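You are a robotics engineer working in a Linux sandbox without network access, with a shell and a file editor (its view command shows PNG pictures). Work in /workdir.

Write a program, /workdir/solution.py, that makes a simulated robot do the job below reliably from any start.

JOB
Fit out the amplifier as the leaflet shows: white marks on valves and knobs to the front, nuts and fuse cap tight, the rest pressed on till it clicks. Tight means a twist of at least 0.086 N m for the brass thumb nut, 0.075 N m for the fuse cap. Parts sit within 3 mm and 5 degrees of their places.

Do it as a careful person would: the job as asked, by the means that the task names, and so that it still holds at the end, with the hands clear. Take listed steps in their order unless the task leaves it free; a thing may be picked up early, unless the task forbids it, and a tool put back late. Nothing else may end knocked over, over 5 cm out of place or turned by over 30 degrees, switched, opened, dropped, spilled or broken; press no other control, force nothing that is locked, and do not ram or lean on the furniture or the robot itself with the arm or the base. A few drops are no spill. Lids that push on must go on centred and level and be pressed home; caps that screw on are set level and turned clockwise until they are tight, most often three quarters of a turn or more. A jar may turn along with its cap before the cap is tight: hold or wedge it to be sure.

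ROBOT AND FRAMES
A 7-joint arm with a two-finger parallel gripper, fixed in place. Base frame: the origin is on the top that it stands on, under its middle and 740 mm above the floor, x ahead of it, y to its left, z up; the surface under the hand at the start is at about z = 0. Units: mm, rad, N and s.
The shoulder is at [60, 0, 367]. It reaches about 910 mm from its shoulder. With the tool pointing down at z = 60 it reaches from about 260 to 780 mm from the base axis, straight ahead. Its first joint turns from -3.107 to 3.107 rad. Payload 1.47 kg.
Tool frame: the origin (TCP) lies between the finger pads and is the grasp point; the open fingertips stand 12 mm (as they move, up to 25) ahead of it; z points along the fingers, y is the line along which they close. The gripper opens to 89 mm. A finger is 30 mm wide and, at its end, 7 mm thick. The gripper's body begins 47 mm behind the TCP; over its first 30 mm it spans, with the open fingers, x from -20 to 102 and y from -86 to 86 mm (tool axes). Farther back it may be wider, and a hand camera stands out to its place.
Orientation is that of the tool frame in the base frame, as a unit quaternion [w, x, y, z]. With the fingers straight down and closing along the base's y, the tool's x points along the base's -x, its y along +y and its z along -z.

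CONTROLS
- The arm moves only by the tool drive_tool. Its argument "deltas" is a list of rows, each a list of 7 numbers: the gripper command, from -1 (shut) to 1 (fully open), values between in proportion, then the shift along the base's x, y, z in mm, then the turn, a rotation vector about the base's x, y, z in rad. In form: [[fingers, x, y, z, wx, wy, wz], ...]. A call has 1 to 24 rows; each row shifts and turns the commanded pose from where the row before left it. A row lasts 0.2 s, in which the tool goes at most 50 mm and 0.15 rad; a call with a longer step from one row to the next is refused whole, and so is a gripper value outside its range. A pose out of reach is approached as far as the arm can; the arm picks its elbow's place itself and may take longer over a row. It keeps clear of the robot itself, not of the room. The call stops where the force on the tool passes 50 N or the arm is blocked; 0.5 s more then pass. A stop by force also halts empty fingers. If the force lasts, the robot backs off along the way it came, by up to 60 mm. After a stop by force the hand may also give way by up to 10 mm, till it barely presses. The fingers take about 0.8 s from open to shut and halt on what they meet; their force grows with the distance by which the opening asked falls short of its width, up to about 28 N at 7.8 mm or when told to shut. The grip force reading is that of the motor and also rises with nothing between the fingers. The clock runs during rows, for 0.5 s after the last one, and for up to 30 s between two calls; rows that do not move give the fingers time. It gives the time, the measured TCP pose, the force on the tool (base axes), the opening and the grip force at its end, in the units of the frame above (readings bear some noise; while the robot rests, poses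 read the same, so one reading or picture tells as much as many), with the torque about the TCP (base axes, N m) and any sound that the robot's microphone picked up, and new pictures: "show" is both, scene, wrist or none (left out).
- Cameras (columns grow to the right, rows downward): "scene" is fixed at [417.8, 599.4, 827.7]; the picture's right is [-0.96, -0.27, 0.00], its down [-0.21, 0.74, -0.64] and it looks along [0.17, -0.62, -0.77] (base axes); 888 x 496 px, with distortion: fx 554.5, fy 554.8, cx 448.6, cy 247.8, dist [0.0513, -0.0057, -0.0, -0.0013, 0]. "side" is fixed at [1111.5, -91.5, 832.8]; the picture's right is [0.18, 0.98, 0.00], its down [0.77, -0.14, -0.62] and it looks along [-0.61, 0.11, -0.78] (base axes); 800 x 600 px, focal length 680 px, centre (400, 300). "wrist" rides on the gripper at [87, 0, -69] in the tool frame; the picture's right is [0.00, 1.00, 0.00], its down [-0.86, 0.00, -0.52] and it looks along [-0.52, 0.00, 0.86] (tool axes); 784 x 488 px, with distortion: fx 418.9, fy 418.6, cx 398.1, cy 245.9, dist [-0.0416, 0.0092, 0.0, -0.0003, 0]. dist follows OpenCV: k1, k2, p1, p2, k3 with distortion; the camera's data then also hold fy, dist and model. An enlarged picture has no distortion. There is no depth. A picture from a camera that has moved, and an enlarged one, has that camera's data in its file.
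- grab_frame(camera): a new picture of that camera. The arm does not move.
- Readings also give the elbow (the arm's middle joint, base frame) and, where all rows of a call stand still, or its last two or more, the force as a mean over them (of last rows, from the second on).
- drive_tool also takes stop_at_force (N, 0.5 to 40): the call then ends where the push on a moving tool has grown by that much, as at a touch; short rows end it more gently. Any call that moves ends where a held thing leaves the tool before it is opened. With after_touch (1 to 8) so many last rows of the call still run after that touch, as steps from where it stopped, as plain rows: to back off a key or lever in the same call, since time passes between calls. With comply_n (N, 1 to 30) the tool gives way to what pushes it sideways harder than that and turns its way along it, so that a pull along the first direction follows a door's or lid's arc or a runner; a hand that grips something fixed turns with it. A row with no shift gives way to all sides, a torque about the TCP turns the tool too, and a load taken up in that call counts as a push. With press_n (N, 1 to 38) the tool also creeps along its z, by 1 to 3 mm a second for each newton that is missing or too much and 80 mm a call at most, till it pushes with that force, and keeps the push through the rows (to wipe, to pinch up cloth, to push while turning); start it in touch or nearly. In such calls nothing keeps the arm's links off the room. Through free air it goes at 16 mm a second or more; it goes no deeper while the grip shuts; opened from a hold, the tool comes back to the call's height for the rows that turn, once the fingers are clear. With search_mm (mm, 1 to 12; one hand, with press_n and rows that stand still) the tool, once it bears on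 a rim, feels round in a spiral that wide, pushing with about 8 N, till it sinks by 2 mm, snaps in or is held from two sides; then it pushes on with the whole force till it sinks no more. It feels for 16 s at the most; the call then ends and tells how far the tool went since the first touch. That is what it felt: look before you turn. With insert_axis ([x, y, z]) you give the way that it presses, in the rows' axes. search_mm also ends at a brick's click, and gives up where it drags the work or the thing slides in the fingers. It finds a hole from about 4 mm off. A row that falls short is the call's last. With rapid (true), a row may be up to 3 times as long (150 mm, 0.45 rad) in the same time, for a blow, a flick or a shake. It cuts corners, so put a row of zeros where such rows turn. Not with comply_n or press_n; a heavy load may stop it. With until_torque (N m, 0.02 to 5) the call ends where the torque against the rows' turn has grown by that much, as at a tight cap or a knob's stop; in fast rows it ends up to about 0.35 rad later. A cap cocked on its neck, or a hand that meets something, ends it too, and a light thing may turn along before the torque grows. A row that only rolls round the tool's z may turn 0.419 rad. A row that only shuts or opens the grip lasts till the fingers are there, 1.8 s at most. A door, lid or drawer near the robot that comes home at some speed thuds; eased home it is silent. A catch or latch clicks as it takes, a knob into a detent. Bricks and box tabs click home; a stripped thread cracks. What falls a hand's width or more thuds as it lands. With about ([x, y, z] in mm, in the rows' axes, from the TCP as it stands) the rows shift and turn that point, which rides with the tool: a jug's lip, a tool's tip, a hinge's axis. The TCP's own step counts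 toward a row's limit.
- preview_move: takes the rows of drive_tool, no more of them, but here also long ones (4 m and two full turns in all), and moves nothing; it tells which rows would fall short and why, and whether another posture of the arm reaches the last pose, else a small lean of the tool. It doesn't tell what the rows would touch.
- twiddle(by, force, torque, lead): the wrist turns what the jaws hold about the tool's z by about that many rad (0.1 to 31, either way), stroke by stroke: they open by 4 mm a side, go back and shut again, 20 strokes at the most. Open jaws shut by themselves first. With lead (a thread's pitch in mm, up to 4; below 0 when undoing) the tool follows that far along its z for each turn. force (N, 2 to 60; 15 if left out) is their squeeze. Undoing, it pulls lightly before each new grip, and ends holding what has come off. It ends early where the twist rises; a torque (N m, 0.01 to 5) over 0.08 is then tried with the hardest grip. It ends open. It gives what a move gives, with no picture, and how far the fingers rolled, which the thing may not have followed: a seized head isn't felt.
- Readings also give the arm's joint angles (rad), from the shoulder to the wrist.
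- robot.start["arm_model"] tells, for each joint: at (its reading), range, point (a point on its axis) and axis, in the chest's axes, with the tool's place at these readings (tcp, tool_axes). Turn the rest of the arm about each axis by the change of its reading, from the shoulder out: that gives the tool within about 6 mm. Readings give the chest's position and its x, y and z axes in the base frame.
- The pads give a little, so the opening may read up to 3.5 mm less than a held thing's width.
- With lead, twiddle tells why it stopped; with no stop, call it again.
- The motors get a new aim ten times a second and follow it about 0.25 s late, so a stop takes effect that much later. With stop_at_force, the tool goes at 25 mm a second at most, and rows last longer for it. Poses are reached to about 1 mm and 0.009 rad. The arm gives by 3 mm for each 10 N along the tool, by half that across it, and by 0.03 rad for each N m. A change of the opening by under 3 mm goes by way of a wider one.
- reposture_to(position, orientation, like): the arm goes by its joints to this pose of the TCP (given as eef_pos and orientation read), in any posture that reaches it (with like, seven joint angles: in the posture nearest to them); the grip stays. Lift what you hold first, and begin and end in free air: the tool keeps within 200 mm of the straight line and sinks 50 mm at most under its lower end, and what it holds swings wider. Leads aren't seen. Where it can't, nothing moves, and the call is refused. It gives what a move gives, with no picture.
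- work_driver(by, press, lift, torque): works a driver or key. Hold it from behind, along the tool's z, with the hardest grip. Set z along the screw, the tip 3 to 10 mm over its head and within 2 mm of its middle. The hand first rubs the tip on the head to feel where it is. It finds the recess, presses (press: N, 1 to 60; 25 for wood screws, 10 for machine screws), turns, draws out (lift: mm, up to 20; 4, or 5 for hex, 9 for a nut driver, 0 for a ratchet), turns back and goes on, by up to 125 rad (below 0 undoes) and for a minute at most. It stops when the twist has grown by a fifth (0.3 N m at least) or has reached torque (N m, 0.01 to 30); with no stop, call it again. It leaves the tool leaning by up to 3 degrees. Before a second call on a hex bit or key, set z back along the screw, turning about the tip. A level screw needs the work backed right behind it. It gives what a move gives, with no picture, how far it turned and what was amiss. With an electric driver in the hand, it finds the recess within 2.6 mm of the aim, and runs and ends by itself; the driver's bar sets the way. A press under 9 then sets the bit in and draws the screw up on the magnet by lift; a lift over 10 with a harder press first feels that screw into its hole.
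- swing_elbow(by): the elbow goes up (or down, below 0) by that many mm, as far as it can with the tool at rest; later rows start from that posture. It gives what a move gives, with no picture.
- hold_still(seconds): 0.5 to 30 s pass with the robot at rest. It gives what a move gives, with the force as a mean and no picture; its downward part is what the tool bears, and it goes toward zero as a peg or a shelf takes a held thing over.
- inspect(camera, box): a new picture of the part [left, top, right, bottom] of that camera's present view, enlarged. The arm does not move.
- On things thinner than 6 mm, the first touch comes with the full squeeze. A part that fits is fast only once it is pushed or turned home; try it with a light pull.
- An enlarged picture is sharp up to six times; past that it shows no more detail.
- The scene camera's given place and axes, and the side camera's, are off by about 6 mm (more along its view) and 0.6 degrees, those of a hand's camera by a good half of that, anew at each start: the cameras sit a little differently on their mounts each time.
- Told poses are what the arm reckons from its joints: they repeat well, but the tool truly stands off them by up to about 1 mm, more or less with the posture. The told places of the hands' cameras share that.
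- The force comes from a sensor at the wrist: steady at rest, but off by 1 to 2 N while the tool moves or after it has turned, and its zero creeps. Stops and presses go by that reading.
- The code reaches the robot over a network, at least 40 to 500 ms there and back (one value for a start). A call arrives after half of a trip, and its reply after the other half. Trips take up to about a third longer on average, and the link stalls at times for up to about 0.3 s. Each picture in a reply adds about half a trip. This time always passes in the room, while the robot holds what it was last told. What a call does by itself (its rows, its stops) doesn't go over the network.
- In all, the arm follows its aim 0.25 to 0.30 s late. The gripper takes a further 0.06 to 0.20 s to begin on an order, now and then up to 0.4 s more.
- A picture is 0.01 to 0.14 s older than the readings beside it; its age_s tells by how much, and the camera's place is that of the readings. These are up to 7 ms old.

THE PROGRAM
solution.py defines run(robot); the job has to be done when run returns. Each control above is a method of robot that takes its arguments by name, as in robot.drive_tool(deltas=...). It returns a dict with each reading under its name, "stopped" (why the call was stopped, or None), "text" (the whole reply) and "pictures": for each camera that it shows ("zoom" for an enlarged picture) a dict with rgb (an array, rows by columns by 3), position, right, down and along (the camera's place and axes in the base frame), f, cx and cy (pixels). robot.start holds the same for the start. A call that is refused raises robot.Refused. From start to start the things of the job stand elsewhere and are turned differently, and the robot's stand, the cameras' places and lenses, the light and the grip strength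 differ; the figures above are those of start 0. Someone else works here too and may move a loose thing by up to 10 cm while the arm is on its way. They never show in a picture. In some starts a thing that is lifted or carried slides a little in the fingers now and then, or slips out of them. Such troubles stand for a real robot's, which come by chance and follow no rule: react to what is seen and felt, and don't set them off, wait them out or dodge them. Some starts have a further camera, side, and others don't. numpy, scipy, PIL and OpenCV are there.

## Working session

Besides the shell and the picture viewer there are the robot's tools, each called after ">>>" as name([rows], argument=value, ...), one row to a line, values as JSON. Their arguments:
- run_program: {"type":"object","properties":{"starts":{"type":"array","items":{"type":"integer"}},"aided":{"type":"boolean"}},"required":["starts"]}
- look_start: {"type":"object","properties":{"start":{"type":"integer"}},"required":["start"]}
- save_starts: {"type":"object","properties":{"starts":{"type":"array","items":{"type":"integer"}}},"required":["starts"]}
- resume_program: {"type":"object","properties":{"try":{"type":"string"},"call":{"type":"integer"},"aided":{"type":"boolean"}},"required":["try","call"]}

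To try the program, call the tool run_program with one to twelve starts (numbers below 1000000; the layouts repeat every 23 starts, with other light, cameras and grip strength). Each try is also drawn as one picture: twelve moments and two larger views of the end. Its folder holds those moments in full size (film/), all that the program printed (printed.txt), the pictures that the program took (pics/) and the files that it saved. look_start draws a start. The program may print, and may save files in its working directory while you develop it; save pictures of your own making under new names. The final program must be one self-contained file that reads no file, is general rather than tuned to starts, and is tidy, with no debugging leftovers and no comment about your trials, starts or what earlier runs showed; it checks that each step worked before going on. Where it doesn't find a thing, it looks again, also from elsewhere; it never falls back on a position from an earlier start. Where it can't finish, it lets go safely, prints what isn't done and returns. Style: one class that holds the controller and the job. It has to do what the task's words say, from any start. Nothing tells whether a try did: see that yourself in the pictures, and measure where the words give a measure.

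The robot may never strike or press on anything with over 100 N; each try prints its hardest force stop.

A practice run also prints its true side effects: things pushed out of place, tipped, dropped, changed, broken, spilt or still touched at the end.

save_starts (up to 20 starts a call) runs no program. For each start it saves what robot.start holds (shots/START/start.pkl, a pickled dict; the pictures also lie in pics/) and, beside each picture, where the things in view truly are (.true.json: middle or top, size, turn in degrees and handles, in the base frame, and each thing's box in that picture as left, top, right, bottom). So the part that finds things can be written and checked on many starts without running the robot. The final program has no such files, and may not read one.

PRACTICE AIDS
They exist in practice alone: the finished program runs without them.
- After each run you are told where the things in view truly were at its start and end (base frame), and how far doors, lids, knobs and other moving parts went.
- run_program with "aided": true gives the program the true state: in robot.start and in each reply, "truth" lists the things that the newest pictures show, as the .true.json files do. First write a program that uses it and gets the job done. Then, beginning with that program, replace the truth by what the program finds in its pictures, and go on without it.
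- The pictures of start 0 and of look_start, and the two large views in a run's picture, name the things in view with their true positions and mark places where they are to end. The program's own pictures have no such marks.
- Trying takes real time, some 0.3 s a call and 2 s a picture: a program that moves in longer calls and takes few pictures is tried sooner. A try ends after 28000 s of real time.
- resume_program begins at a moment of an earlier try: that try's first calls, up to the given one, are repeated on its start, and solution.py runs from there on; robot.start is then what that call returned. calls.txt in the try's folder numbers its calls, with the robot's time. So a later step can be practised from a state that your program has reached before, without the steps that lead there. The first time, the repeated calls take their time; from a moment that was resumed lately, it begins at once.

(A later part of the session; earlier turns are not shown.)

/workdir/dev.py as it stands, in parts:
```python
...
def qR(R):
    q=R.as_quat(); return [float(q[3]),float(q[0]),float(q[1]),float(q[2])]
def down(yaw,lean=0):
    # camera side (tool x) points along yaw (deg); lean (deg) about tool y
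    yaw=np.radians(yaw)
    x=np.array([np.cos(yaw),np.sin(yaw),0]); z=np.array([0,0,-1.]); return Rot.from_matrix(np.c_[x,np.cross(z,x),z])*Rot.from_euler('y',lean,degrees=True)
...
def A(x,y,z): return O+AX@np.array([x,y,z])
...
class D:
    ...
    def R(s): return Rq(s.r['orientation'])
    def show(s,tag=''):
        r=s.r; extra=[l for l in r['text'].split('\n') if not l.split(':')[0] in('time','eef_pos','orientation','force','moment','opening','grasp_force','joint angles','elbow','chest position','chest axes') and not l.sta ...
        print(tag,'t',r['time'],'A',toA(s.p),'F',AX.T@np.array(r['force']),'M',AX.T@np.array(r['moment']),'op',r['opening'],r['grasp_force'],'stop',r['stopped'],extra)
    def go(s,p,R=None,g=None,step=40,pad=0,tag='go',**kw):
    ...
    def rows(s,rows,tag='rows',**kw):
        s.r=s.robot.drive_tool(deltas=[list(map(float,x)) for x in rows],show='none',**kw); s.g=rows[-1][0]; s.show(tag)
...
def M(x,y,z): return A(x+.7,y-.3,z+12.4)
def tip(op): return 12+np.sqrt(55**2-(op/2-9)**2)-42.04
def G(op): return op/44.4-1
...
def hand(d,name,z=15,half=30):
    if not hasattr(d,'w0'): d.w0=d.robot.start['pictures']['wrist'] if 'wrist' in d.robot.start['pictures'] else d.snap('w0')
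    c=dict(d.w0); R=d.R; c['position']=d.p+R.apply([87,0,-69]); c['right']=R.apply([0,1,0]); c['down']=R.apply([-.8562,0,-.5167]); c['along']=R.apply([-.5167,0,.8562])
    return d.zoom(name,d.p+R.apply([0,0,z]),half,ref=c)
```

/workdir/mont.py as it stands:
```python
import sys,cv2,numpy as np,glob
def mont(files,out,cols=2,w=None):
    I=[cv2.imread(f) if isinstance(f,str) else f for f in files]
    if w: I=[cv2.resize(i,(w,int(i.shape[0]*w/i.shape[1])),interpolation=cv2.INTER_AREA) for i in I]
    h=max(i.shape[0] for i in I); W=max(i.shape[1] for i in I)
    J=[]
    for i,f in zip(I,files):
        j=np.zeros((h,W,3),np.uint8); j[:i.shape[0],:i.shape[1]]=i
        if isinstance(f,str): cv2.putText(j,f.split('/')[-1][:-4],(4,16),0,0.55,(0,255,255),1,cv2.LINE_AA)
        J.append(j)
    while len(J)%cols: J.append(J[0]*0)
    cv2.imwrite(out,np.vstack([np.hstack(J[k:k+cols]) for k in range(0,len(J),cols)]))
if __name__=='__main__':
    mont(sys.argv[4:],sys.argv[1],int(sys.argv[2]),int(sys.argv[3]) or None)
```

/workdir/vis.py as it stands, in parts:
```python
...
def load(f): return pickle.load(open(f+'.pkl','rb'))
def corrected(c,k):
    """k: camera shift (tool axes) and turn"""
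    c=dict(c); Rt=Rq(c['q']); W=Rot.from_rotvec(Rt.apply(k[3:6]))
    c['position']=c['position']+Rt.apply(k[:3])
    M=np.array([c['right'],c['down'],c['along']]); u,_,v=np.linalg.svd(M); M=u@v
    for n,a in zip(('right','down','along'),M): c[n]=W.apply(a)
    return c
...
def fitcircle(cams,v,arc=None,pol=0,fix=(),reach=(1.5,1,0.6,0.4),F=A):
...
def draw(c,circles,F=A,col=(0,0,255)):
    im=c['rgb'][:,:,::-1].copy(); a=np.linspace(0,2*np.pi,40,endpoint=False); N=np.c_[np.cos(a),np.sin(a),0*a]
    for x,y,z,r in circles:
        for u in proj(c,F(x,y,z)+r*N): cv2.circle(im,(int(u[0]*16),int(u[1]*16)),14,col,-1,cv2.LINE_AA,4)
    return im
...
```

View /workdir/view/a.png

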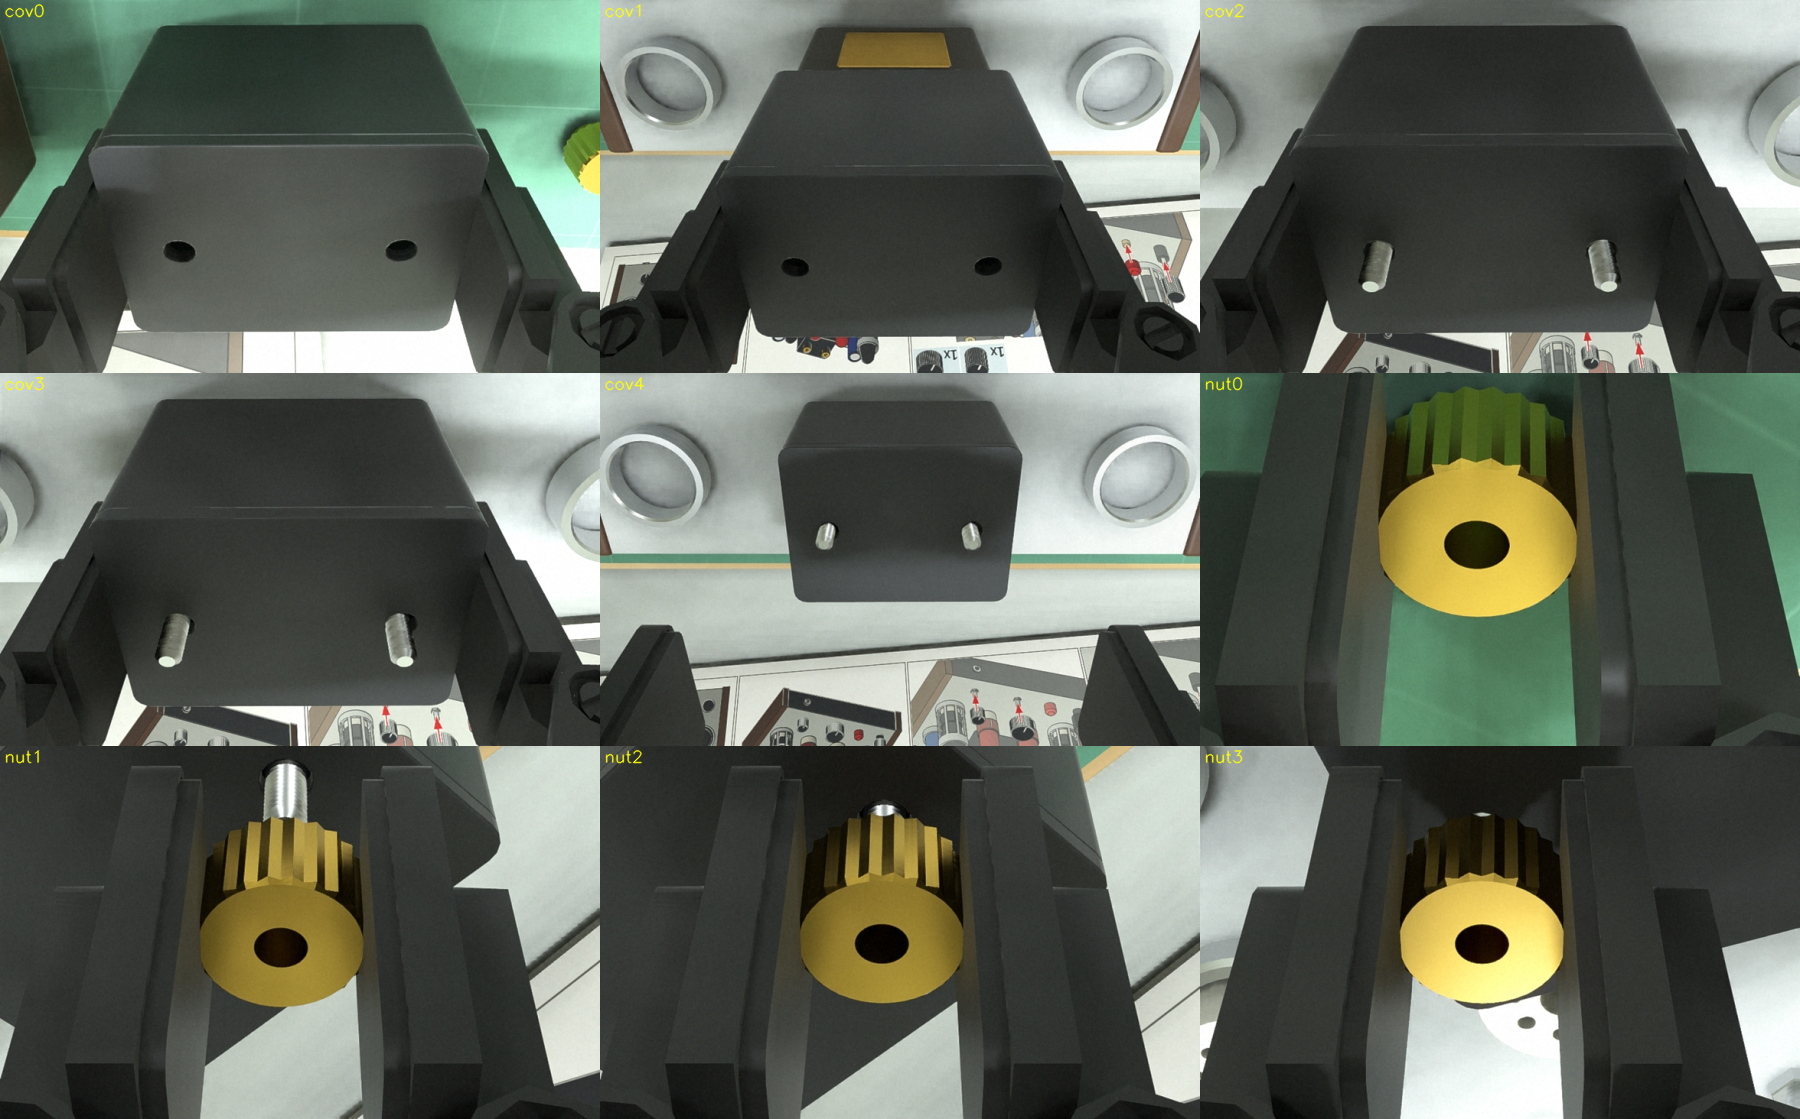

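```bash
cd /workdir; sed -i "s/'stop',r\['stopped'\],extra)/[e[:150] for e in extra if e])/" dev.py; cat > solution.py <<'EOF'
import sys; sys.path.insert(0,'/workdir')
from dev import *
def run(robot):
    d=D(robot); d.g=-1
    for i in range(4):
        d.r=robot.twiddle(by=12.5,force=15,torque=0.13,lead=0.8); d.show('tw'); print(d.r['text'].split('\n')[:2], d.R.as_euler('ZYX',degrees=True), d.r['joint angles'][6])
        hand(d,f'tw{i}',22,20)
        if 'twist' in d.r['text'] and 'rose' in d.r['text']: break
    d.g=G(30)
    d.go(d.p+[0,0,80],down(45))
    for i in range(4): d.rows([[d.g,0,0,0,0,0,0]])
    for i in range(4): d.rows([[d.g,0.2,0,0,0,0,0]]); print(d.p)
    for i in range(4): d.rows([[d.g,0,0,-1,0,0,0]]*3); print(d.p,(d.R*down(45).inv()).as_rotvec(degrees=True))
    for i in range(3): d.rows([[d.g,0,0,10,0,0,0]]*3); print(d.p,(d.R*down(45).inv()).as_rotvec(degrees=True))
    for i in range(3): d.rows([[d.g,0,0,-10,0,0,0]]*3); print(d.p,(d.R*down(45).inv()).as_rotvec(degrees=True))
    for i in range(3): d.rows([[d.g,0,0,-1,0,0,0]]*3,stop_at_force=5); print(d.p,(d.R*down(45).inv()).as_rotvec(degrees=True))
EOF
```

```text
(no output)
```

>>> resume_program(try="008_start0", call=46)

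```text
start 0: the program ran to its end; ended at 236 s after 29 calls; force stops 0; side effects: none; picture: runs/009_start0/film.png
truly, at the start (base frame, mm): transformer cover middle [583.0, -216.0, 36.0], turned 138.0 degrees; long fuse middle [711.0, -74.0, 28.0], turned 135.0 degrees; brass thumb nut middle [640.0, -279.0, 19.0], turned 135.0 degrees; blue can capacitor middle [297.0, 64.0, 36.0], turned 135.0 degrees; small valve middle [636.0, -148.0, 53.0], turned 170.0 degrees; large valve middle [687.0, -199.0, 64.0], turned 114.0 degrees; valve guard middle [750.0, -255.0, 50.0], turned 135.0 degrees; brass thumb nut middle [679.0, -318.0, 19.0], turned 135.0 degrees; blue can capacitor middle [244.0, 117.0, 36.0], turned 135.0 degrees; small valve middle [368.0, 120.0, 53.0], turned 85.0 degrees; large valve middle [317.0, 171.0, 64.0], turned 165.0 degrees; valve guard middle [262.0, 233.0, 50.0], turned 135.0 degrees; fuse cap middle [757.0, -120.0, 24.0], turned 135.0 degrees; red lamp lens middle [803.0, -166.0, 20.0], turned 135.0 degrees; large volume knob middle [435.0, 202.0, 22.0], turned 175.0 degrees; small input knob middle [382.0, 255.0, 21.0], turned 110.0 degrees
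truly, at the end (base frame, mm): transformer cover middle [457.0, -60.0, 86.0], turned 135.0 degrees; long fuse middle [711.0, -74.0, 28.0], turned 135.0 degrees; brass thumb nut middle [472.0, -75.0, 116.0], turned 123.0 degrees; blue can capacitor middle [297.0, 64.0, 36.0], turned 135.0 degrees; small valve middle [636.0, -148.0, 53.0], turned 170.0 degrees; large valve middle [687.0, -199.0, 64.0], turned 114.0 degrees; valve guard middle [750.0, -255.0, 50.0], turned 135.0 degrees; brass thumb nut middle [679.0, -318.0, 19.0], turned 135.0 degrees; blue can capacitor middle [244.0, 117.0, 36.0], turned 135.0 degrees; small valve middle [368.0, 120.0, 53.0], turned 85.0 degrees; large valve middle [317.0, 171.0, 64.0], turned 165.0 degrees; valve guard middle [262.0, 233.0, 50.0], turned 135.0 degrees; fuse cap middle [757.0, -120.0, 24.0], turned 135.0 degrees; red lamp lens middle [803.0, -166.0, 20.0], turned 135.0 degrees; large volume knob middle [435.0, 202.0, 22.0], turned 175.0 degrees; small input knob middle [382.0, 255.0, 21.0], turned 110.0 degrees
5]']
rows t 214.2 A [-21.71  69.23 178.9 ] F [-0.35  0.21 -0.3 ] M [ 0.06 -0.04  0.06] op 29.7 0.3 ['mean force: [0.0, -0.4, -0.38]']
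rows t 215.1 A [-21.71  69.23 178.9 ] F [-0.21  0.35 -0.3 ] M [ 0.03 -0.03  0.06] op 29.7 0.0 ['mean force: [-0.05, -0.42, -0.42]']
rows t 216.0 A [-21.71  69.23 179.  ] F [-0.14  0.28 -0.5 ] M [ 0.05 -0.02  0.06] op 29.7 0.0 []
[472.4 -74.8 179. ]
rows t 216.9 A [-21.71  69.23 178.9 ] F [-0.21  0.21 -0.3 ] M [ 0.04 -0.03  0.05] op 29.7 0.2 []
[472.4 -74.8 178.9]
rows t 217.8 A [-22.42  68.38 178.8 ] F [-0.07  0.21 -0.2 ] M [0.05 0.01 0.06] op 29.7 0.0 []
[473.5 -74.7 178.8]
rows t 218.7 A [-22.34  68.31 178.8 ] F [-0.14  0.14 -0.4 ] M [ 0.06 -0.02  0.06] op 29.7 0.1 []
[473.5 -74.6 178.8]
rows t 220.1 A [-22.49  68.31 176.6 ] F [-0.35  0.35 -0.4 ] M [ 0.03 -0.04  0.06] op 29.7 0.0 []
[473.6 -74.7 176.6] [-0.11 -0.71 77.51]
rows t 221.4 A [-22.34  68.17 173.5 ] F [-0.28  0.28 -0.5 ] M [ 0.04 -0.02  0.07] op 29.7 0.2 []
[473.6 -74.5 173.5] [-0.04 -0.55 77.51]
rows t 222.7 A [-21.71  69.23 170.1 ] F [-0.35  0.07 -0.5 ] M [ 0.07 -0.04  0.07] op 29.7 0.1 []
[472.4 -74.8 170.1] [-0.04 -0.55 77.36]
rows t 224.0 A [-21.85  68.8  166.7 ] F [-0.57  0.28 -0.5 ] M [ 0.04 -0.08  0.06] op 29.7 0.2 []
[472.8 -74.6 166.7] [-0.04 -0.55 77.51]
rows t 225.3 A [-22.2   68.87 197.8 ] F [-0.49  0.07 -0.7 ] M [ 0.06 -0.06  0.07] op 29.7 0.2 []
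[473.  -74.9 197.8] [ 0.01 -0.67 77.36]
rows t 226.6 A [-22.7  68.8 227.1] F [-0.42  0.14 -0.3 ] M [ 0.06 -0.06  0.06] op 29.7 0.0 []
[473.4 -75.2 227.1] [ 0.01 -0.67 77.36]
rows t 227.9 A [-22.06  68.87 256.6 ] F [-0.42  0.14 -0.3 ] M [ 0.06 -0.05  0.06] op 29.7 0.1 []
[472.9 -74.8 256.6] [ 0.01 -0.67 77.36]
rows t 229.3 A [-21.99  68.66 227.1 ] F [-0.42  0.28 -0.4 ] M [ 0.04 -0.06  0.06] op 29.7 0.1 []
[473.  -74.6 227.1] [-0.04 -0.55 77.51]
rows t 230.6 A [-22.13  68.8  196.5 ] F [-0.42  0.28 -0.2 ] M [ 0.04 -0.06  0.07] op 29.7 0.1 []
[473.  -74.8 196.5] [-0.15 -0.6  77.51]
rows t 231.9 A [-21.92  69.16 166.6 ] F [-0.35  0.21 -0.3 ] M [ 0.06 -0.05  0.06] op 29.7 0.1 []
[472.6 -74.9 166.6] [ 0.08 -0.5  77.51]
rows t 233.2 A [-22.42  69.08 163.6 ] F [ 0.07 -0.07  0.  ] M [0.   0.01 0.  ] op 29.7 0.1 []
[473.  -75.2 163.6] [-0.04 -0.55 77.51]
rows t 234.5 A [-22.49  69.01 161.5 ] F [ 0.    0.28 -0.1 ] M [-0.04 -0.    0.  ] op 29.7 0.1 []
[473.1 -75.2 161.5] [-0.04 -0.55 77.51]
rows t 235.8 A [-22.27  68.94 158.  ] F [ 0.07 -0.35  0.1 ] M [0.06 0.   0.  ] op 29.7 0.0 []
[473. -75. 158.] [-0.15 -0.6  77.51]
```

```bash
cd /workdir; R=runs/009_start0; head -16 $R/printed.txt | cut -c1-400; cat $R/calls.txt | tr '\n' ';' | cut -c1-2500; python3 mont.py view/a.png 2 500 $R/tw?.png
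```

```text
tw t 109.9 A [-21.78  69.72 139.4 ] F [-0.28  0.14 -0.2 ] M [ 0.03 -0.04  0.04] op 26.4 0.1 ['mean force: [0.14, -0.15, -0.3]', 'fingers rolled: 12.497', 'strokes: 5']
['time: 109.9', 'eef_pos: [472.1, -75.2, 139.4]'] [-151.18    0.03  179.42] 2.241
tw t 159.9 A [-21.92  69.3  137.5 ] F [-0.28 -0.   -0.2 ] M [ 0.04 -0.04  0.03] op 26.4 0.0 ['mean force: [0.11, -0.15, -0.21]', 'fingers rolled: 12.497', 'strokes: 5']
['time: 159.9', 'eef_pos: [472.5, -75.0, 137.5]'] [-148.06    0.03  179.06] 2.152
tw t 206.2 A [-21.71  69.37 134.5 ] F [-0.07  0.35 -0.4 ] M [-0.01 -0.01  0.02] op 26.7 0.0 ['mean force: [-0.05, -0.26, -0.37]', 'fingers rolled: 9.582', 'strokes: 5', 'stopped: the twist at the wrist rose to the torque asked for']
['time: 206.2', 'eef_pos: [472.3, -74.9, 134.5]'] [-141.1     0.48  179.32] 2.014
go t 210.6 A [-21.71  69.23 178.9 ] F [-0.07  0.07 -0.1 ] M [0.07 0.   0.06] op 29.7 0.1 ['out of reach, approached as far as the arm can: row 13 (row 13: joint 7 at its end (1 is at the shoulder); short by 3.0 mm and 0.105 rad)']
rows t 212.3 A [-21.71  69.23 178.9 ] F [-0.28  0.28 -0.3 ] M [ 0.04 -0.03  0.06] op 29.7 0.0 ['mean force: [0.13, -0.32, -0.27]']
rows t 213.3 A [-21.71  69.23 179.  ] F [-0.28  0.28 -0.4 ] M [ 0.04 -0.04  0.06] op 29.7 0.0 ['mean force: [0.03, -0.39, -0.35]']
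rows t 214.2 A [-21.71  69.23 178.9 ] F [-0.35  0.21 -0.3 ] M [ 0.06 -0.04  0.06] op 29.7 0.3 ['mean force: [0.0, -0.4, -0.38]']
rows t 215.1 A [-21.71  69.23 178.9 ] F [-0.21  0.35 -0.3 ] M [ 0.03 -0.03  0.06] op 29.7 0.0 ['mean force: [-0.05, -0.42, -0.42]']
rows t 216.0 A [-21.71  69.23 179.  ] F [-0.14  0.28 -0.5 ] M [ 0.05 -0.02  0.06] op 29.7 0.0 []
[472.4 -74.8 179. ]
rows t 216.9 A [-21.71  69.23 178.9 ] F [-0.21  0.21 -0.3 ] M [ 0.04 -0.03  0.05] op 29.7 0.2 []
[472.4 -74.8 178.9]
rows t 217.8 A [-22.42  68.38 178.8 ] F [-0.07  0.21 -0.2 ] M [0.05 0.01 0.06] op 29.7 0.0 []
1 1.3 s drive_tool;2 5.7 s reposture_to;3 8.2 s drive_tool;4 9.7 s drive_tool;5 10.8 s drive_tool;6 11.9 s drive_tool;7 13.0 s drive_tool;8 14.9 s drive_tool;9 15.1 s inspect;10 16.8 s drive_tool;11 18.7 s drive_tool;12 20.1 s drive_tool;13 21.2 s drive_tool;14 22.3 s drive_tool;15 23.4 s drive_tool;16 23.6 s inspect;17 26.8 s drive_tool;18 26.9 s inspect;19 28.7 s drive_tool;20 28.9 s inspect;21 31.1 s drive_tool;22 32.5 s drive_tool;23 32.6 s inspect;24 35.2 s drive_tool;25 36.9 s drive_tool;26 38.0 s drive_tool;27 39.1 s drive_tool;28 40.2 s drive_tool;29 41.5 s drive_tool;30 41.7 s inspect;31 43.3 s drive_tool;32 45.4 s drive_tool;33 46.8 s drive_tool;34 47.9 s drive_tool;35 49.0 s drive_tool;36 50.1 s drive_tool;37 50.3 s inspect;38 52.1 s drive_tool;39 52.2 s inspect;40 53.9 s drive_tool;41 55.2 s drive_tool;42 56.5 s drive_tool;43 57.8 s drive_tool;44 59.1 s drive_tool;45 60.4 s drive_tool;46 61.7 s drive_tool;47 109.9 s twiddle;48 110.0 s grab_frame;49 110.3 s inspect;50 159.9 s twiddle;51 160.1 s inspect;52 206.2 s twiddle;53 206.4 s inspect;54 210.6 s drive_tool;55 212.3 s drive_tool;56 213.3 s drive_tool;57 214.2 s drive_tool;58 215.1 s drive_tool;59 216.0 s drive_tool;60 216.9 s drive_tool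;61 217.8 s drive_tool;62 218.7 s drive_tool;63 220.1 s drive_tool;64 221.4 s drive_tool;65 222.7 s drive_tool;66 224.0 s drive_tool;67 225.3 s drive_tool;68 226.6 s drive_tool;69 227.9 s drive_tool;70 229.3 s drive_tool;71 230.6 s drive_tool;72 231.9 s drive_tool;73 233.2 s drive_tool;74 234.5 s drive_tool;75 235.8 s drive_tool;
```

View /workdir/view/a.png

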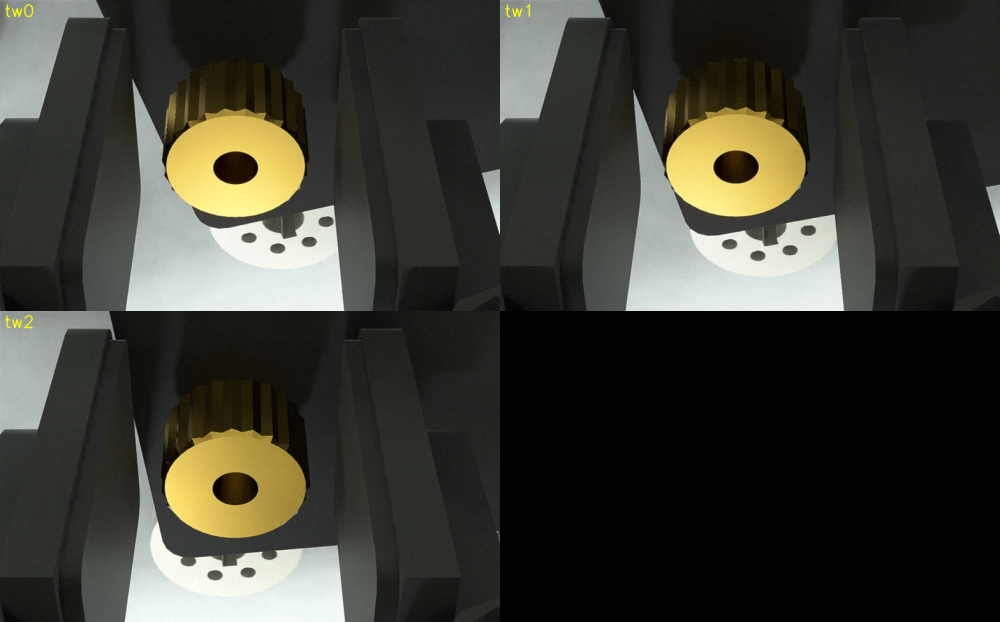

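```bash
cd /workdir; cat > t6.py <<'EOF'
from vis import *
k=np.load('runs/007_start0/k.npy')
L=lambda n:corrected(load('runs/'+n),k)
def ruler(c,x,y,zmax,rmax=24,s=8):
    # picture resampled on the upright plane through the axis that faces the camera
    P=M(x,y,0); w=c['position']-P; w[2]=0; w/=np.linalg.norm(w); t=np.cross([0,0,1],w)
    return P,w,t
out={}
def cams(n): 
    o=[]
    for p in('007_start0/R1_','007_start0/R2_','005_start0/right_'):
        try:o.append(L(p+n))
        except: pass
    return o
ims=[]
for n,items in dict(sv=[((190,5,14,17.5),dict(arc=(-80,80))),((190,5,0,17.5),dict(arc=(-80,80))),((190,5,31,15.5),dict(arc=(-80,80))),((190,5,14,15.5),dict(arc=(-70,70))),((190,5,41,11),dict(arc=(-70,70))),((190,5,60,11),dict(arc=(-70,70)))],
   lv=[((262,5,14,17.5),dict(arc=(-80,80))),((262,5,31,15.5),dict(arc=(-80,80))),((262,5,43,11),dict(arc=(-70,70))),((262,5,82,11),dict(arc=(-70,70)))],
   gu=[((345,0,76,22),{}),((345,0,76,19.5),{}),((345,0,10,22),dict(arc=(-80,80))),((345,0,10,19.5),dict(arc=(100,260)))],
   lk=[((200,-100,20,17),{})],sk=[((275,-100,18,10.5),{})]).items():
    C=cams(n); o=[]
    for v,kw in items:
        r=fitcircle(C,v,F=M,reach=(2,1.5,1,.6,.4),**kw); print(n,r); o.append(r[0])
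    if n in('sv','lv','gu'): ims+=[draw(c,o,M) for c in C[:2]]
mont(ims,'view/a.png',2)
EOF
python3 t6.py
```

```text
sv (array([190.03,   5.61,  13.49,  17.87]), 3, np.float64(0.06))
sv (array([190.1 ,   5.79,  -1.56,  17.98]), 3, np.float64(0.06))
sv (array([190.02,   5.84,  32.43,  16.05]), 3, np.float64(0.07))
sv (array([188.1 ,   8.63,  14.05,  19.22]), 3, np.float64(0.12))
sv (array([190.13,   5.53,  42.38,  11.63]), 3, np.float64(0.07))
sv (array([190.02,   5.69,  61.78,  11.8 ]), 3, np.float64(0.06))
lv (array([262.01,   5.03,  16.  ,  18.33]), 3, np.float64(0.11))
lv (array([262.07,   5.93,  32.59,  16.2 ]), 3, np.float64(0.06))
lv (array([262.08,   6.13,  42.5 ,  12.15]), 3, np.float64(0.07))
lv (array([261.98,   5.92,  81.92,  12.04]), 3, np.float64(0.06))
gu (array([345.35,  -1.03,  75.55,  21.11]), 3, np.float64(0.09))
gu (array([345.02,   0.74,  74.69,  19.91]), 3, np.float64(0.03))
gu (array([346.59,   0.31,   7.99,  21.52]), 3, np.float64(0.15))
gu (array([345.35,   1.  ,   7.68,  19.76]), 3, np.float64(0.04))
lk (array([200.1 , -99.18,  18.39,  17.02]), 3, np.float64(0.04))
sk (array([275.04, -99.13,  15.57,  10.78]), 3, np.float64(0.14))
```

View /workdir/view/a.png

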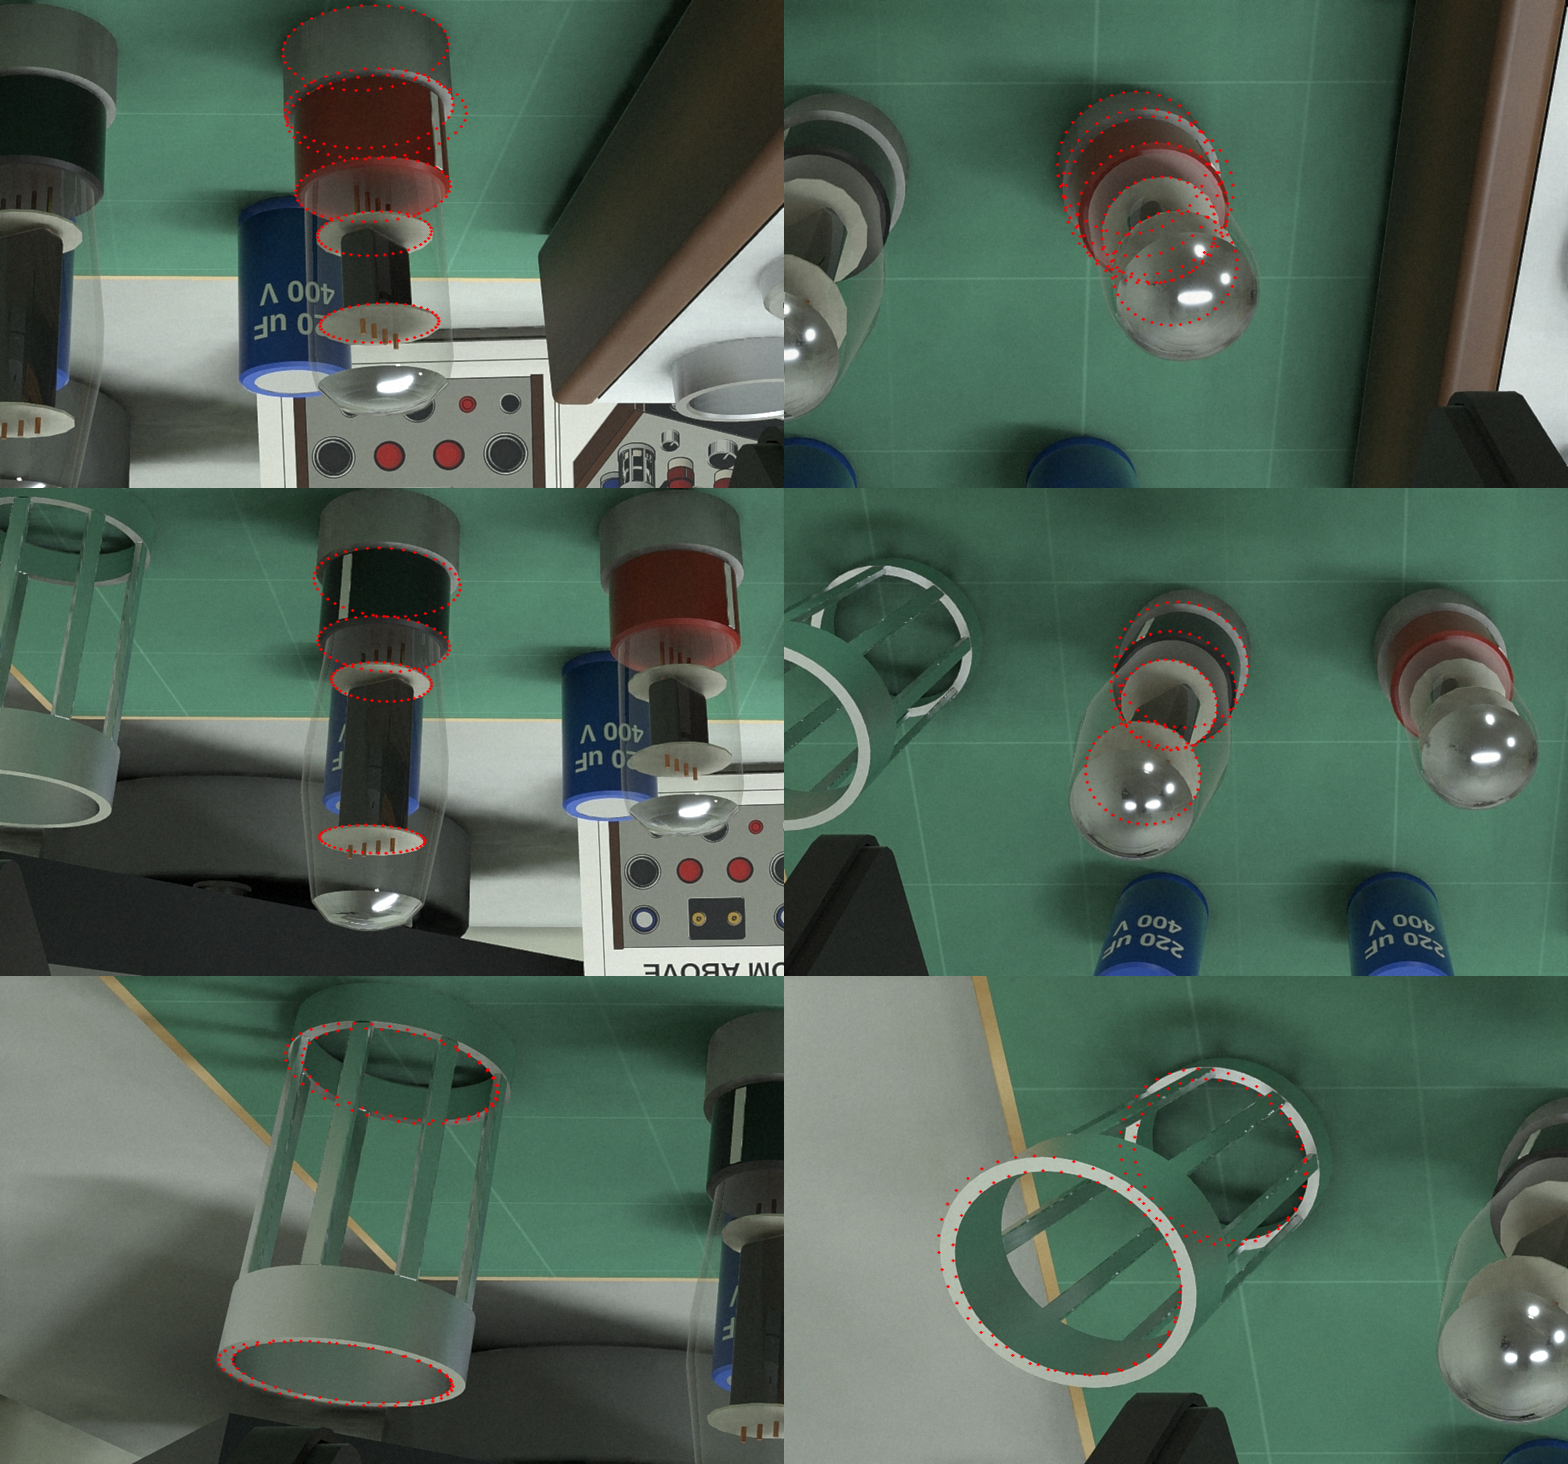

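```bash
cd /workdir; cat > exp.py <<'EOF'
from dev import *
class E(D):
    def go(s,p,R=None,g=None,step=40,pad=0,tag='go',**kw):
        if g is not None: s.g=g
        if R is None: R=s.cR
        d=np.array(p)-s.cp; w=(R*s.cR.inv()).as_rotvec()
        n=int(max(1,np.ceil(np.linalg.norm(d)/step),np.ceil(np.linalg.norm(w)/0.14)))
        rows=[[s.g,*(d/n),*(w/n)]]*n+[[s.g,0,0,0,0,0,0]]*pad
        for i in range(0,len(rows),24):
            s.r=s.robot.drive_tool(deltas=[list(map(float,x)) for x in rows[i:i+24]],show='none',**kw)
        s.cp=np.array(p,float); s.cR=R
        if s.r['stopped']: s.cp=s.p
        if tag: s.show(tag)
    def rows(s,rows,tag='rows',**kw):
        D.rows(s,rows,tag,**kw)
        if 'press_n' in kw or np.abs(np.array(rows)[:,1:]).sum()>0: s.cp=s.p; s.cR=s.R
    def sync(s,p,R):
        s.r=s.robot.reposture_to(position=list(map(float,p)),orientation=qR(R),like=[0,-0.1,0,2,0,1.2,-0.8]); s.cp=np.array(p,float); s.cR=R; s.show('sync')
def M(x,y,z): return A(x+.7,y+.2,z+12)
def S(x,y,z): return A(x+.74,y+7.35,z+62)
def pick(d,name,x,y,tipz,w,yaw,lean=0,hz=15,hh=30,xo=0):
    R=down(yaw,lean); off=-R.apply([xo,0,tip(w)])
    d.go([*d.cp[:2],250],tag=''); d.go(M(x,y,200)+off,R,g=G(w+10),tag=''); d.go(M(x,y,tipz+15)+off,tag=''); d.go(M(x,y,tipz)+off,step=5,tag=name+' at')
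    d.rows([[-1,0,0,0,0,0,0]]); hand(d,name+'0',hz,hh); d.go(d.cp+[0,0,30],step=10,tag=''); d.go([*d.cp[:2],250],tag='up')
def put(d,name,x,y,tipz,w,yaw,depth,lean=0,hz=15,hh=30,xo=0,force=(8,16,24),rel=True):
    R=down(yaw,lean); off=-R.apply([xo,0,tip(w)]); P=S(x,y,tipz)+off
    d.go([*P[:2],d.cp[2]],R,tag=''); d.go(P+[0,0,depth+20],tag=''); d.go(P+[0,0,depth+4],step=4,tag='hover'); hand(d,name+'1',hz,hh); print('seat z',P[2])
    for f in force:
        d.go(P-[0,0,8],step=1.5,stop_at_force=f,tag=f' push{f}')
        if 'click' in d.r['text']: break
    hand(d,name+'2',hz,hh)
    if rel: d.rows([[G(w+8),0,0,0,0,0,0]]); d.go([*d.cp[:2],250],tag='')
EOF
cat > solution.py <<'EOF'
import sys; sys.path.insert(0,'/workdir')
from exp import *
def run(robot):
    d=E(robot); d.g=G(30); d.go(d.cp+[0,0,120]); d.sync([480,0,280],down(45))
    pick(d,'cap',200,95,22,30,45); put(d,'cap',90,62,22,30,45,10)
    pick(d,'sv',190,5,38,30,-5,hz=25,hh=40); put(d,'sv',31,0,38-14+15,30,45,14,hz=35,hh=40)
    pick(d,'lv',262,5,47,34,75,hz=25,hh=45); put(d,'lv',90,0,47-14+15,34,45,14,hz=45,hh=45)
    pick(d,'gu',345,0,58,45,45,hz=30,hh=45); d.go([*d.cp[:2],290],tag=''); put(d,'gu',90,0,58,45,45,6,hz=50,hh=45)
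    pick(d,'lk',200,-100,5,36,85,hz=15,hh=28); put(d,'lk',0,-54,5+4,36,45,10,hz=15,hh=28)
    pick(d,'sk',275,-100,5,22,20,hz=15,hh=22); put(d,'sk',70,-54,5+4,22,45,10,hz=15,hh=22)
EOF
```

```text
(no output)
```

>>> resume_program(try="009_start0", call=53)

```text
start 0: the program ran to its end; ended at 376 s after 112 calls; force stops 0; side effects: none; picture: runs/010_start0/film.png
truly, at the start (base frame, mm): transformer cover middle [583.0, -216.0, 36.0], turned 138.0 degrees; long fuse middle [711.0, -74.0, 28.0], turned 135.0 degrees; brass thumb nut middle [640.0, -279.0, 19.0], turned 135.0 degrees; blue can capacitor middle [297.0, 64.0, 36.0], turned 135.0 degrees; small valve middle [636.0, -148.0, 53.0], turned 170.0 degrees; large valve middle [687.0, -199.0, 64.0], turned 114.0 degrees; valve guard middle [750.0, -255.0, 50.0], turned 135.0 degrees; brass thumb nut middle [679.0, -318.0, 19.0], turned 135.0 degrees; blue can capacitor middle [244.0, 117.0, 36.0], turned 135.0 degrees; small valve middle [368.0, 120.0, 53.0], turned 85.0 degrees; large valve middle [317.0, 171.0, 64.0], turned 165.0 degrees; valve guard middle [262.0, 233.0, 50.0], turned 135.0 degrees; fuse cap middle [757.0, -120.0, 24.0], turned 135.0 degrees; red lamp lens middle [803.0, -166.0, 20.0], turned 135.0 degrees; large volume knob middle [435.0, 202.0, 22.0], turned 175.0 degrees; small input knob middle [382.0, 255.0, 21.0], turned 110.0 degrees
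truly, at the end (base frame, mm): transformer cover middle [457.0, -59.0, 86.0], turned 135.0 degrees; long fuse middle [711.0, -74.0, 28.0], turned 135.0 degrees; brass thumb nut middle [472.0, -75.0, 116.0], turned 123.0 degrees; blue can capacitor middle [393.0, 4.0, 86.0], turned 143.0 degrees; small valve middle [636.0, -148.0, 53.0], turned 170.0 degrees; large valve middle [687.0, -199.0, 64.0], turned 114.0 degrees; valve guard middle [750.0, -255.0, 50.0], turned 135.0 degrees; brass thumb nut middle [679.0, -318.0, 19.0], turned 135.0 degrees; blue can capacitor middle [244.0, 117.0, 36.0], turned 135.0 degrees; small valve middle [479.0, 6.0, 103.0], turned 135.0 degrees; large valve middle [437.0, 48.0, 114.0], turned 141.0 degrees; valve guard middle [437.0, 48.0, 100.0], turned 135.0 degrees; fuse cap middle [757.0, -120.0, 24.0], turned 135.0 degrees; red lamp lens middle [803.0, -166.0, 20.0], turned 135.0 degrees; large volume knob middle [539.0, 23.0, 75.0], turned 135.0 degrees; small input knob middle [489.0, 72.0, 74.0], turned 135.0 degrees
ool got"]
 push24 t 315.6 A [ 90.65   7.5  142.5 ] F [ 3.82  4.38 17.2 ] M [ 0.13 -0.14 -0.02] op 44.7 27.3 []
rows t 317.8 A [ 90.79   7.5  142.4 ] F [-0.   -0.14 -0.3 ] M [ 0.02 -0.01  0.  ] op 52.8 0.1 ['mean force: [0.13, 0.02, -0.08]']
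lk at t 325.0 A [201.38 -99.28  40.3 ] F [-0.07 -0.07 -0.3 ] M [ 0.03 -0.01  0.01] op 45.9 0.0 []
rows t 326.9 A [201.38 -99.42  40.6 ] F [-0.28 -0.28 -0.1 ] M [0.02 0.01 0.  ] op 36.0 27.3 ['mean force: [0.3, 0.02, -0.15]']
up t 330.1 A [201.6  -98.92 249.6 ] F [-0.07  0.07 -0.6 ] M [ 0.01 -0.01  0.01] op 36.0 28.3 []
hover t 336.1 A [  2.19 -47.16 108.8 ] F [-0.21  0.07 -0.6 ] M [-0.01 -0.02  0.01] op 36.0 27.8 []
seat z 95.21863986500216
 push8 t 340.0 A [  0.49 -47.02  93.8 ] F [-3.11 -1.27  0.4 ] M [-0.04 -0.02  0.01] op 36.0 27.8 ['heard: snap', "stopped in row 14: the force on the tool changed by as much as was asked; the commanded pose now lies on the row's line, as far along as the tool got"]
 push16 t 341.7 A [  0.57 -46.95  93.8 ] F [ 0.14  1.7  12.4 ] M [ 0.09 -0.09 -0.01] op 36.0 27.8 []
 push24 t 342.6 A [  0.64 -47.02  93.8 ] F [ 0.35  2.05 12.7 ] M [ 0.06 -0.06  0.01] op 36.0 28.3 ['mean force: [-1.34, -1.19, 12.43]']
rows t 344.8 A [  0.49 -47.02  93.8 ] F [ 0.   0.  -0.2] M [-0.01 -0.01  0.  ] op 44.1 0.1 ['mean force: [0.19, -0.04, 0.11]']
sk at t 354.4 A [277.54 -99.35  42.4 ] F [-0.   -0.14 -0.1 ] M [0.01 0.   0.  ] op 32.1 0.0 []
rows t 355.7 A [277.4  -99.35  42.3 ] F [ 0.14  0.28 -0.2 ] M [-0.04  0.01  0.  ] op 21.9 27.9 ['mean force: [-0.08, -0.02, 0.04]']
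up t 359.0 A [277.47 -98.71 250.5 ] F [ 0.   0.  -0.2] M [ 0.01 -0.01 -0.02] op 21.9 27.2 []
hover t 364.1 A [ 72.05 -46.46 110.6 ] F [-0.07 -0.21 -0.2 ] M [ 0.03 -0.01  0.  ] op 21.9 27.8 []
seat z 95.92362433464518
 push8 t 366.6 A [ 71.13 -46.24 104.7 ] F [-0.21  0.78  0.6 ] M [0.01 0.04 0.  ] op 21.9 27.4 ["stopped in row 8: the force on the tool changed by as much as was asked; the commanded pose now lies on the row's line, as far along as the tool got"]
 push16 t 369.8 A [ 70.78 -45.89  95.2 ] F [-1.91  1.34  0.6 ] M [0.06 0.1  0.01] op 21.9 27.5 ['heard: snap', "stopped in row 12: the force on the tool changed by as much as was asked; the commanded pose now lies on the row's line, as far along as the tool got"]
 push24 t 371.5 A [ 70.78 -45.89  95.1 ] F [ 1.2  8.7 17.7] M [ 0.18 -0.02  0.01] op 21.9 28.1 []
rows t 373.8 A [ 70.85 -45.96  95.1 ] F [-0.07  0.21  0.  ] M [-0.04 -0.01  0.  ] op 30.0 0.1 ['mean force: [-0.04, -0.35, 0.02]']
```

```bash
cd /workdir; R=runs/010_start0; sed 's/"stopped in row.*/STOP/' $R/printed.txt | head -42 | cut -c1-170; python3 mont.py view/a.png 3 520 $R/cap?.png $R/sv?.png $R/lv?.png $R/gu?.png $R/lk?.png; tail -1 $R/calls.txt
```

```text
go t 207.8 A [-21.64  69.16 254.8 ] F [-0.42  0.   -0.2 ] M [ 0.03 -0.04  0.04] op 29.7 0.0 []
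sync t 212.2 A [ 25.81  10.54 280.1 ] F [-0.21  0.21 -0.2 ] M [-0.03 -0.03  0.  ] op 29.7 0.0 []
cap at t 218.0 A [200.39  95.04  58.1 ] F [0.   0.28 0.1 ] M [-0.05 -0.01  0.  ] op 39.6 0.0 []
rows t 219.3 A [200.46  95.11  58.3 ] F [-0.28  0.42  0.5 ] M [-0.08 -0.05  0.  ] op 30.0 28.1 ['mean force: [-0.04, -0.37, 0.33]']
up t 223.1 A [201.03  96.1  249.7 ] F [-0.14  0.57 -0.7 ] M [-0.08 -0.02  0.  ] op 30.0 27.8 []
hover t 227.4 A [ 90.79  69.3  122.6 ] F [-0.35  0.07 -0.4 ] M [-0.01 -0.06  0.  ] op 29.7 28.0 []
seat z 108.6317477313466
 push8 t 230.2 A [ 90.58  68.8  113.3 ] F [-0.35 -0.07 -0.7 ] M [ 0.04 -0.04  0.  ] op 29.7 28.6 [STOP
 push16 t 232.7 A [ 90.58  68.94 108.3 ] F [-0.21  0.07  0.  ] M [-0.01 -0.    0.03] op 29.7 27.7 ['heard: snap', STOP
 push24 t 234.6 A [ 90.51  68.87 108.2 ] F [ 5.3   4.31 21.2 ] M [ 0.11 -0.14 -0.03] op 29.7 28.3 []
rows t 236.4 A [ 90.65  69.01 108.2 ] F [ 0.14 -0.28 -0.1 ] M [ 0.03  0.01 -0.01] op 38.4 0.1 ['mean force: [-0.06, 0.24, 0.12]']
sv at t 243.7 A [190.78   5.23  74.4 ] F [ 0.07 -0.07  0.  ] M [-0.01  0.01  0.  ] op 40.5 0.1 []
rows t 245.1 A [190.85   5.3   74.3 ] F [ 0.21 -0.07  0.  ] M [0.01 0.03 0.  ] op 28.5 27.5 ['mean force: [-0.01, 0.12, 0.13]']
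up t 248.1 A [191.91   6.08 249.4 ] F [ 0.07 -0.07 -0.5 ] M [-0.01  0.01 -0.01] op 28.5 28.3 []
hover t 253.1 A [ 32.53   8.2  143.2 ] F [ 0.28  0.14 -0.4 ] M [-0.01  0.04  0.  ] op 28.5 28.3 []
seat z 125.6317477313466
 push8 t 257.3 A [ 31.68   7.78 124.4 ] F [-1.06 -1.06 -2.6 ] M [-0.02  0.04  0.01] op 28.5 27.6 ['heard: snap', STOP
 push16 t 259.3 A [ 31.68   7.78 124.4 ] F [-0.21  0.35  0.7 ] M [-0.04  0.01  0.01] op 28.5 27.5 [STOP
 push24 t 261.0 A [ 31.68   7.64 124.4 ] F [ 3.75  6.29 17.2 ] M [ 0.14 -0.07  0.04] op 28.5 28.2 []
rows t 263.0 A [ 31.75   7.85 124.3 ] F [-0.21  0.21 -0.2 ] M [-0.03 -0.03  0.01] op 38.1 0.0 ['mean force: [0.13, -0.07, 0.0]']
lv at t 270.2 A [263.75   5.09  83.  ] F [-0.14 -0.14  0.1 ] M [ 0.01 -0.01  0.01] op 44.1 0.0 []
rows t 272.1 A [263.61   5.09  83.2 ] F [-0.21 -0.21  0.6 ] M [0.01 0.02 0.01] op 32.7 27.5 ['mean force: [0.2, -0.01, 0.4]']
up t 275.1 A [263.68   5.59 249.5 ] F [-0.21 -0.07 -0.8 ] M [ 0.02 -0.02  0.02] op 32.4 28.1 []
hover t 279.8 A [ 92.42   6.86 152.6 ] F [ 0.21  0.21 -0.5 ] M [-0.04  0.04  0.01] op 32.4 28.3 []
seat z 134.37507144165116
 push8 t 284.2 A [ 90.65   6.51 132.8 ] F [-0.57 -0.99  0.7 ] M [0.02 0.05 0.  ] op 32.4 27.8 ['heard: snap', STOP
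 push16 t 285.9 A [ 90.65   6.51 132.8 ] F [ 1.77  1.34 14.1 ] M [ 0.12 -0.12 -0.01] op 32.4 27.6 []
 push24 t 286.8 A [ 90.65   6.51 132.8 ] F [ 1.7   1.13 13.9 ] M [ 0.15 -0.13 -0.03] op 32.4 27.8 ['mean force: [-2.29, 0.4, 14.06]']
rows t 288.6 A [ 90.79   6.51 132.7 ] F [ 0.07  0.07 -0.1 ] M [0.   0.01 0.  ] op 42.0 0.0 ['mean force: [0.15, 0.05, 0.03]']
gu at t 296.3 A [346.84  -0.35  93.2 ] F [0. 0. 0.] M [0. 0. 0.] op 55.2 0.1 []
rows t 298.2 A [346.69   0.49  93.1 ] F [-0.14  0.14  0.4 ] M [-0.02 -0.02  0.  ] op 44.7 28.0 ['mean force: [0.06, 0.03, 0.41]']
up t 301.3 A [346.91   0.99 249.7 ] F [-0.35  0.07 -0.2 ] M [ 0.01 -0.05 -0.01] op 44.7 27.2 []
hover t 308.9 A [ 91.36   7.5  153.5 ] F [ 0.   -0.42  0.  ] M [ 0.06 -0.01  0.  ] op 44.7 27.7 []
seat z 143.27744555021368
 push8 t 311.9 A [ 90.72   7.57 142.8 ] F [-0.64  0.07  0.6 ] M [ 0.   -0.2  -0.01] op 44.7 27.4 ['heard: snap', STOP
 push16 t 313.9 A [ 90.72   7.57 142.6 ] F [-0.42 -0.14  0.6 ] M [-0.02  0.05 -0.05] op 44.7 27.3 [STOP
 push24 t 315.6 A [ 90.65   7.5  142.5 ] F [ 3.82  4.38 17.2 ] M [ 0.13 -0.14 -0.02] op 44.7 27.3 []
rows t 317.8 A [ 90.79   7.5  142.4 ] F [-0.   -0.14 -0.3 ] M [ 0.02 -0.01  0.  ] op 52.8 0.1 ['mean force: [0.13, 0.02, -0.08]']
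lk at t 325.0 A [201.38 -99.28  40.3 ] F [-0.07 -0.07 -0.3 ] M [ 0.03 -0.01  0.01] op 45.9 0.0 []
rows t 326.9 A [201.38 -99.42  40.6 ] F [-0.28 -0.28 -0.1 ] M [0.02 0.01 0.  ] op 36.0 27.3 ['mean force: [0.3, 0.02, -0.15]']
up t 330.1 A [201.6  -98.92 249.6 ] F [-0.07  0.07 -0.6 ] M [ 0.01 -0.01  0.01] op 36.0 28.3 []
hover t 336.1 A [  2.19 -47.16 108.8 ] F [-0.21  0.07 -0.6 ] M [-0.01 -0.02  0.01] op 36.0 27.8 []
165 376.4 s drive_tool
```

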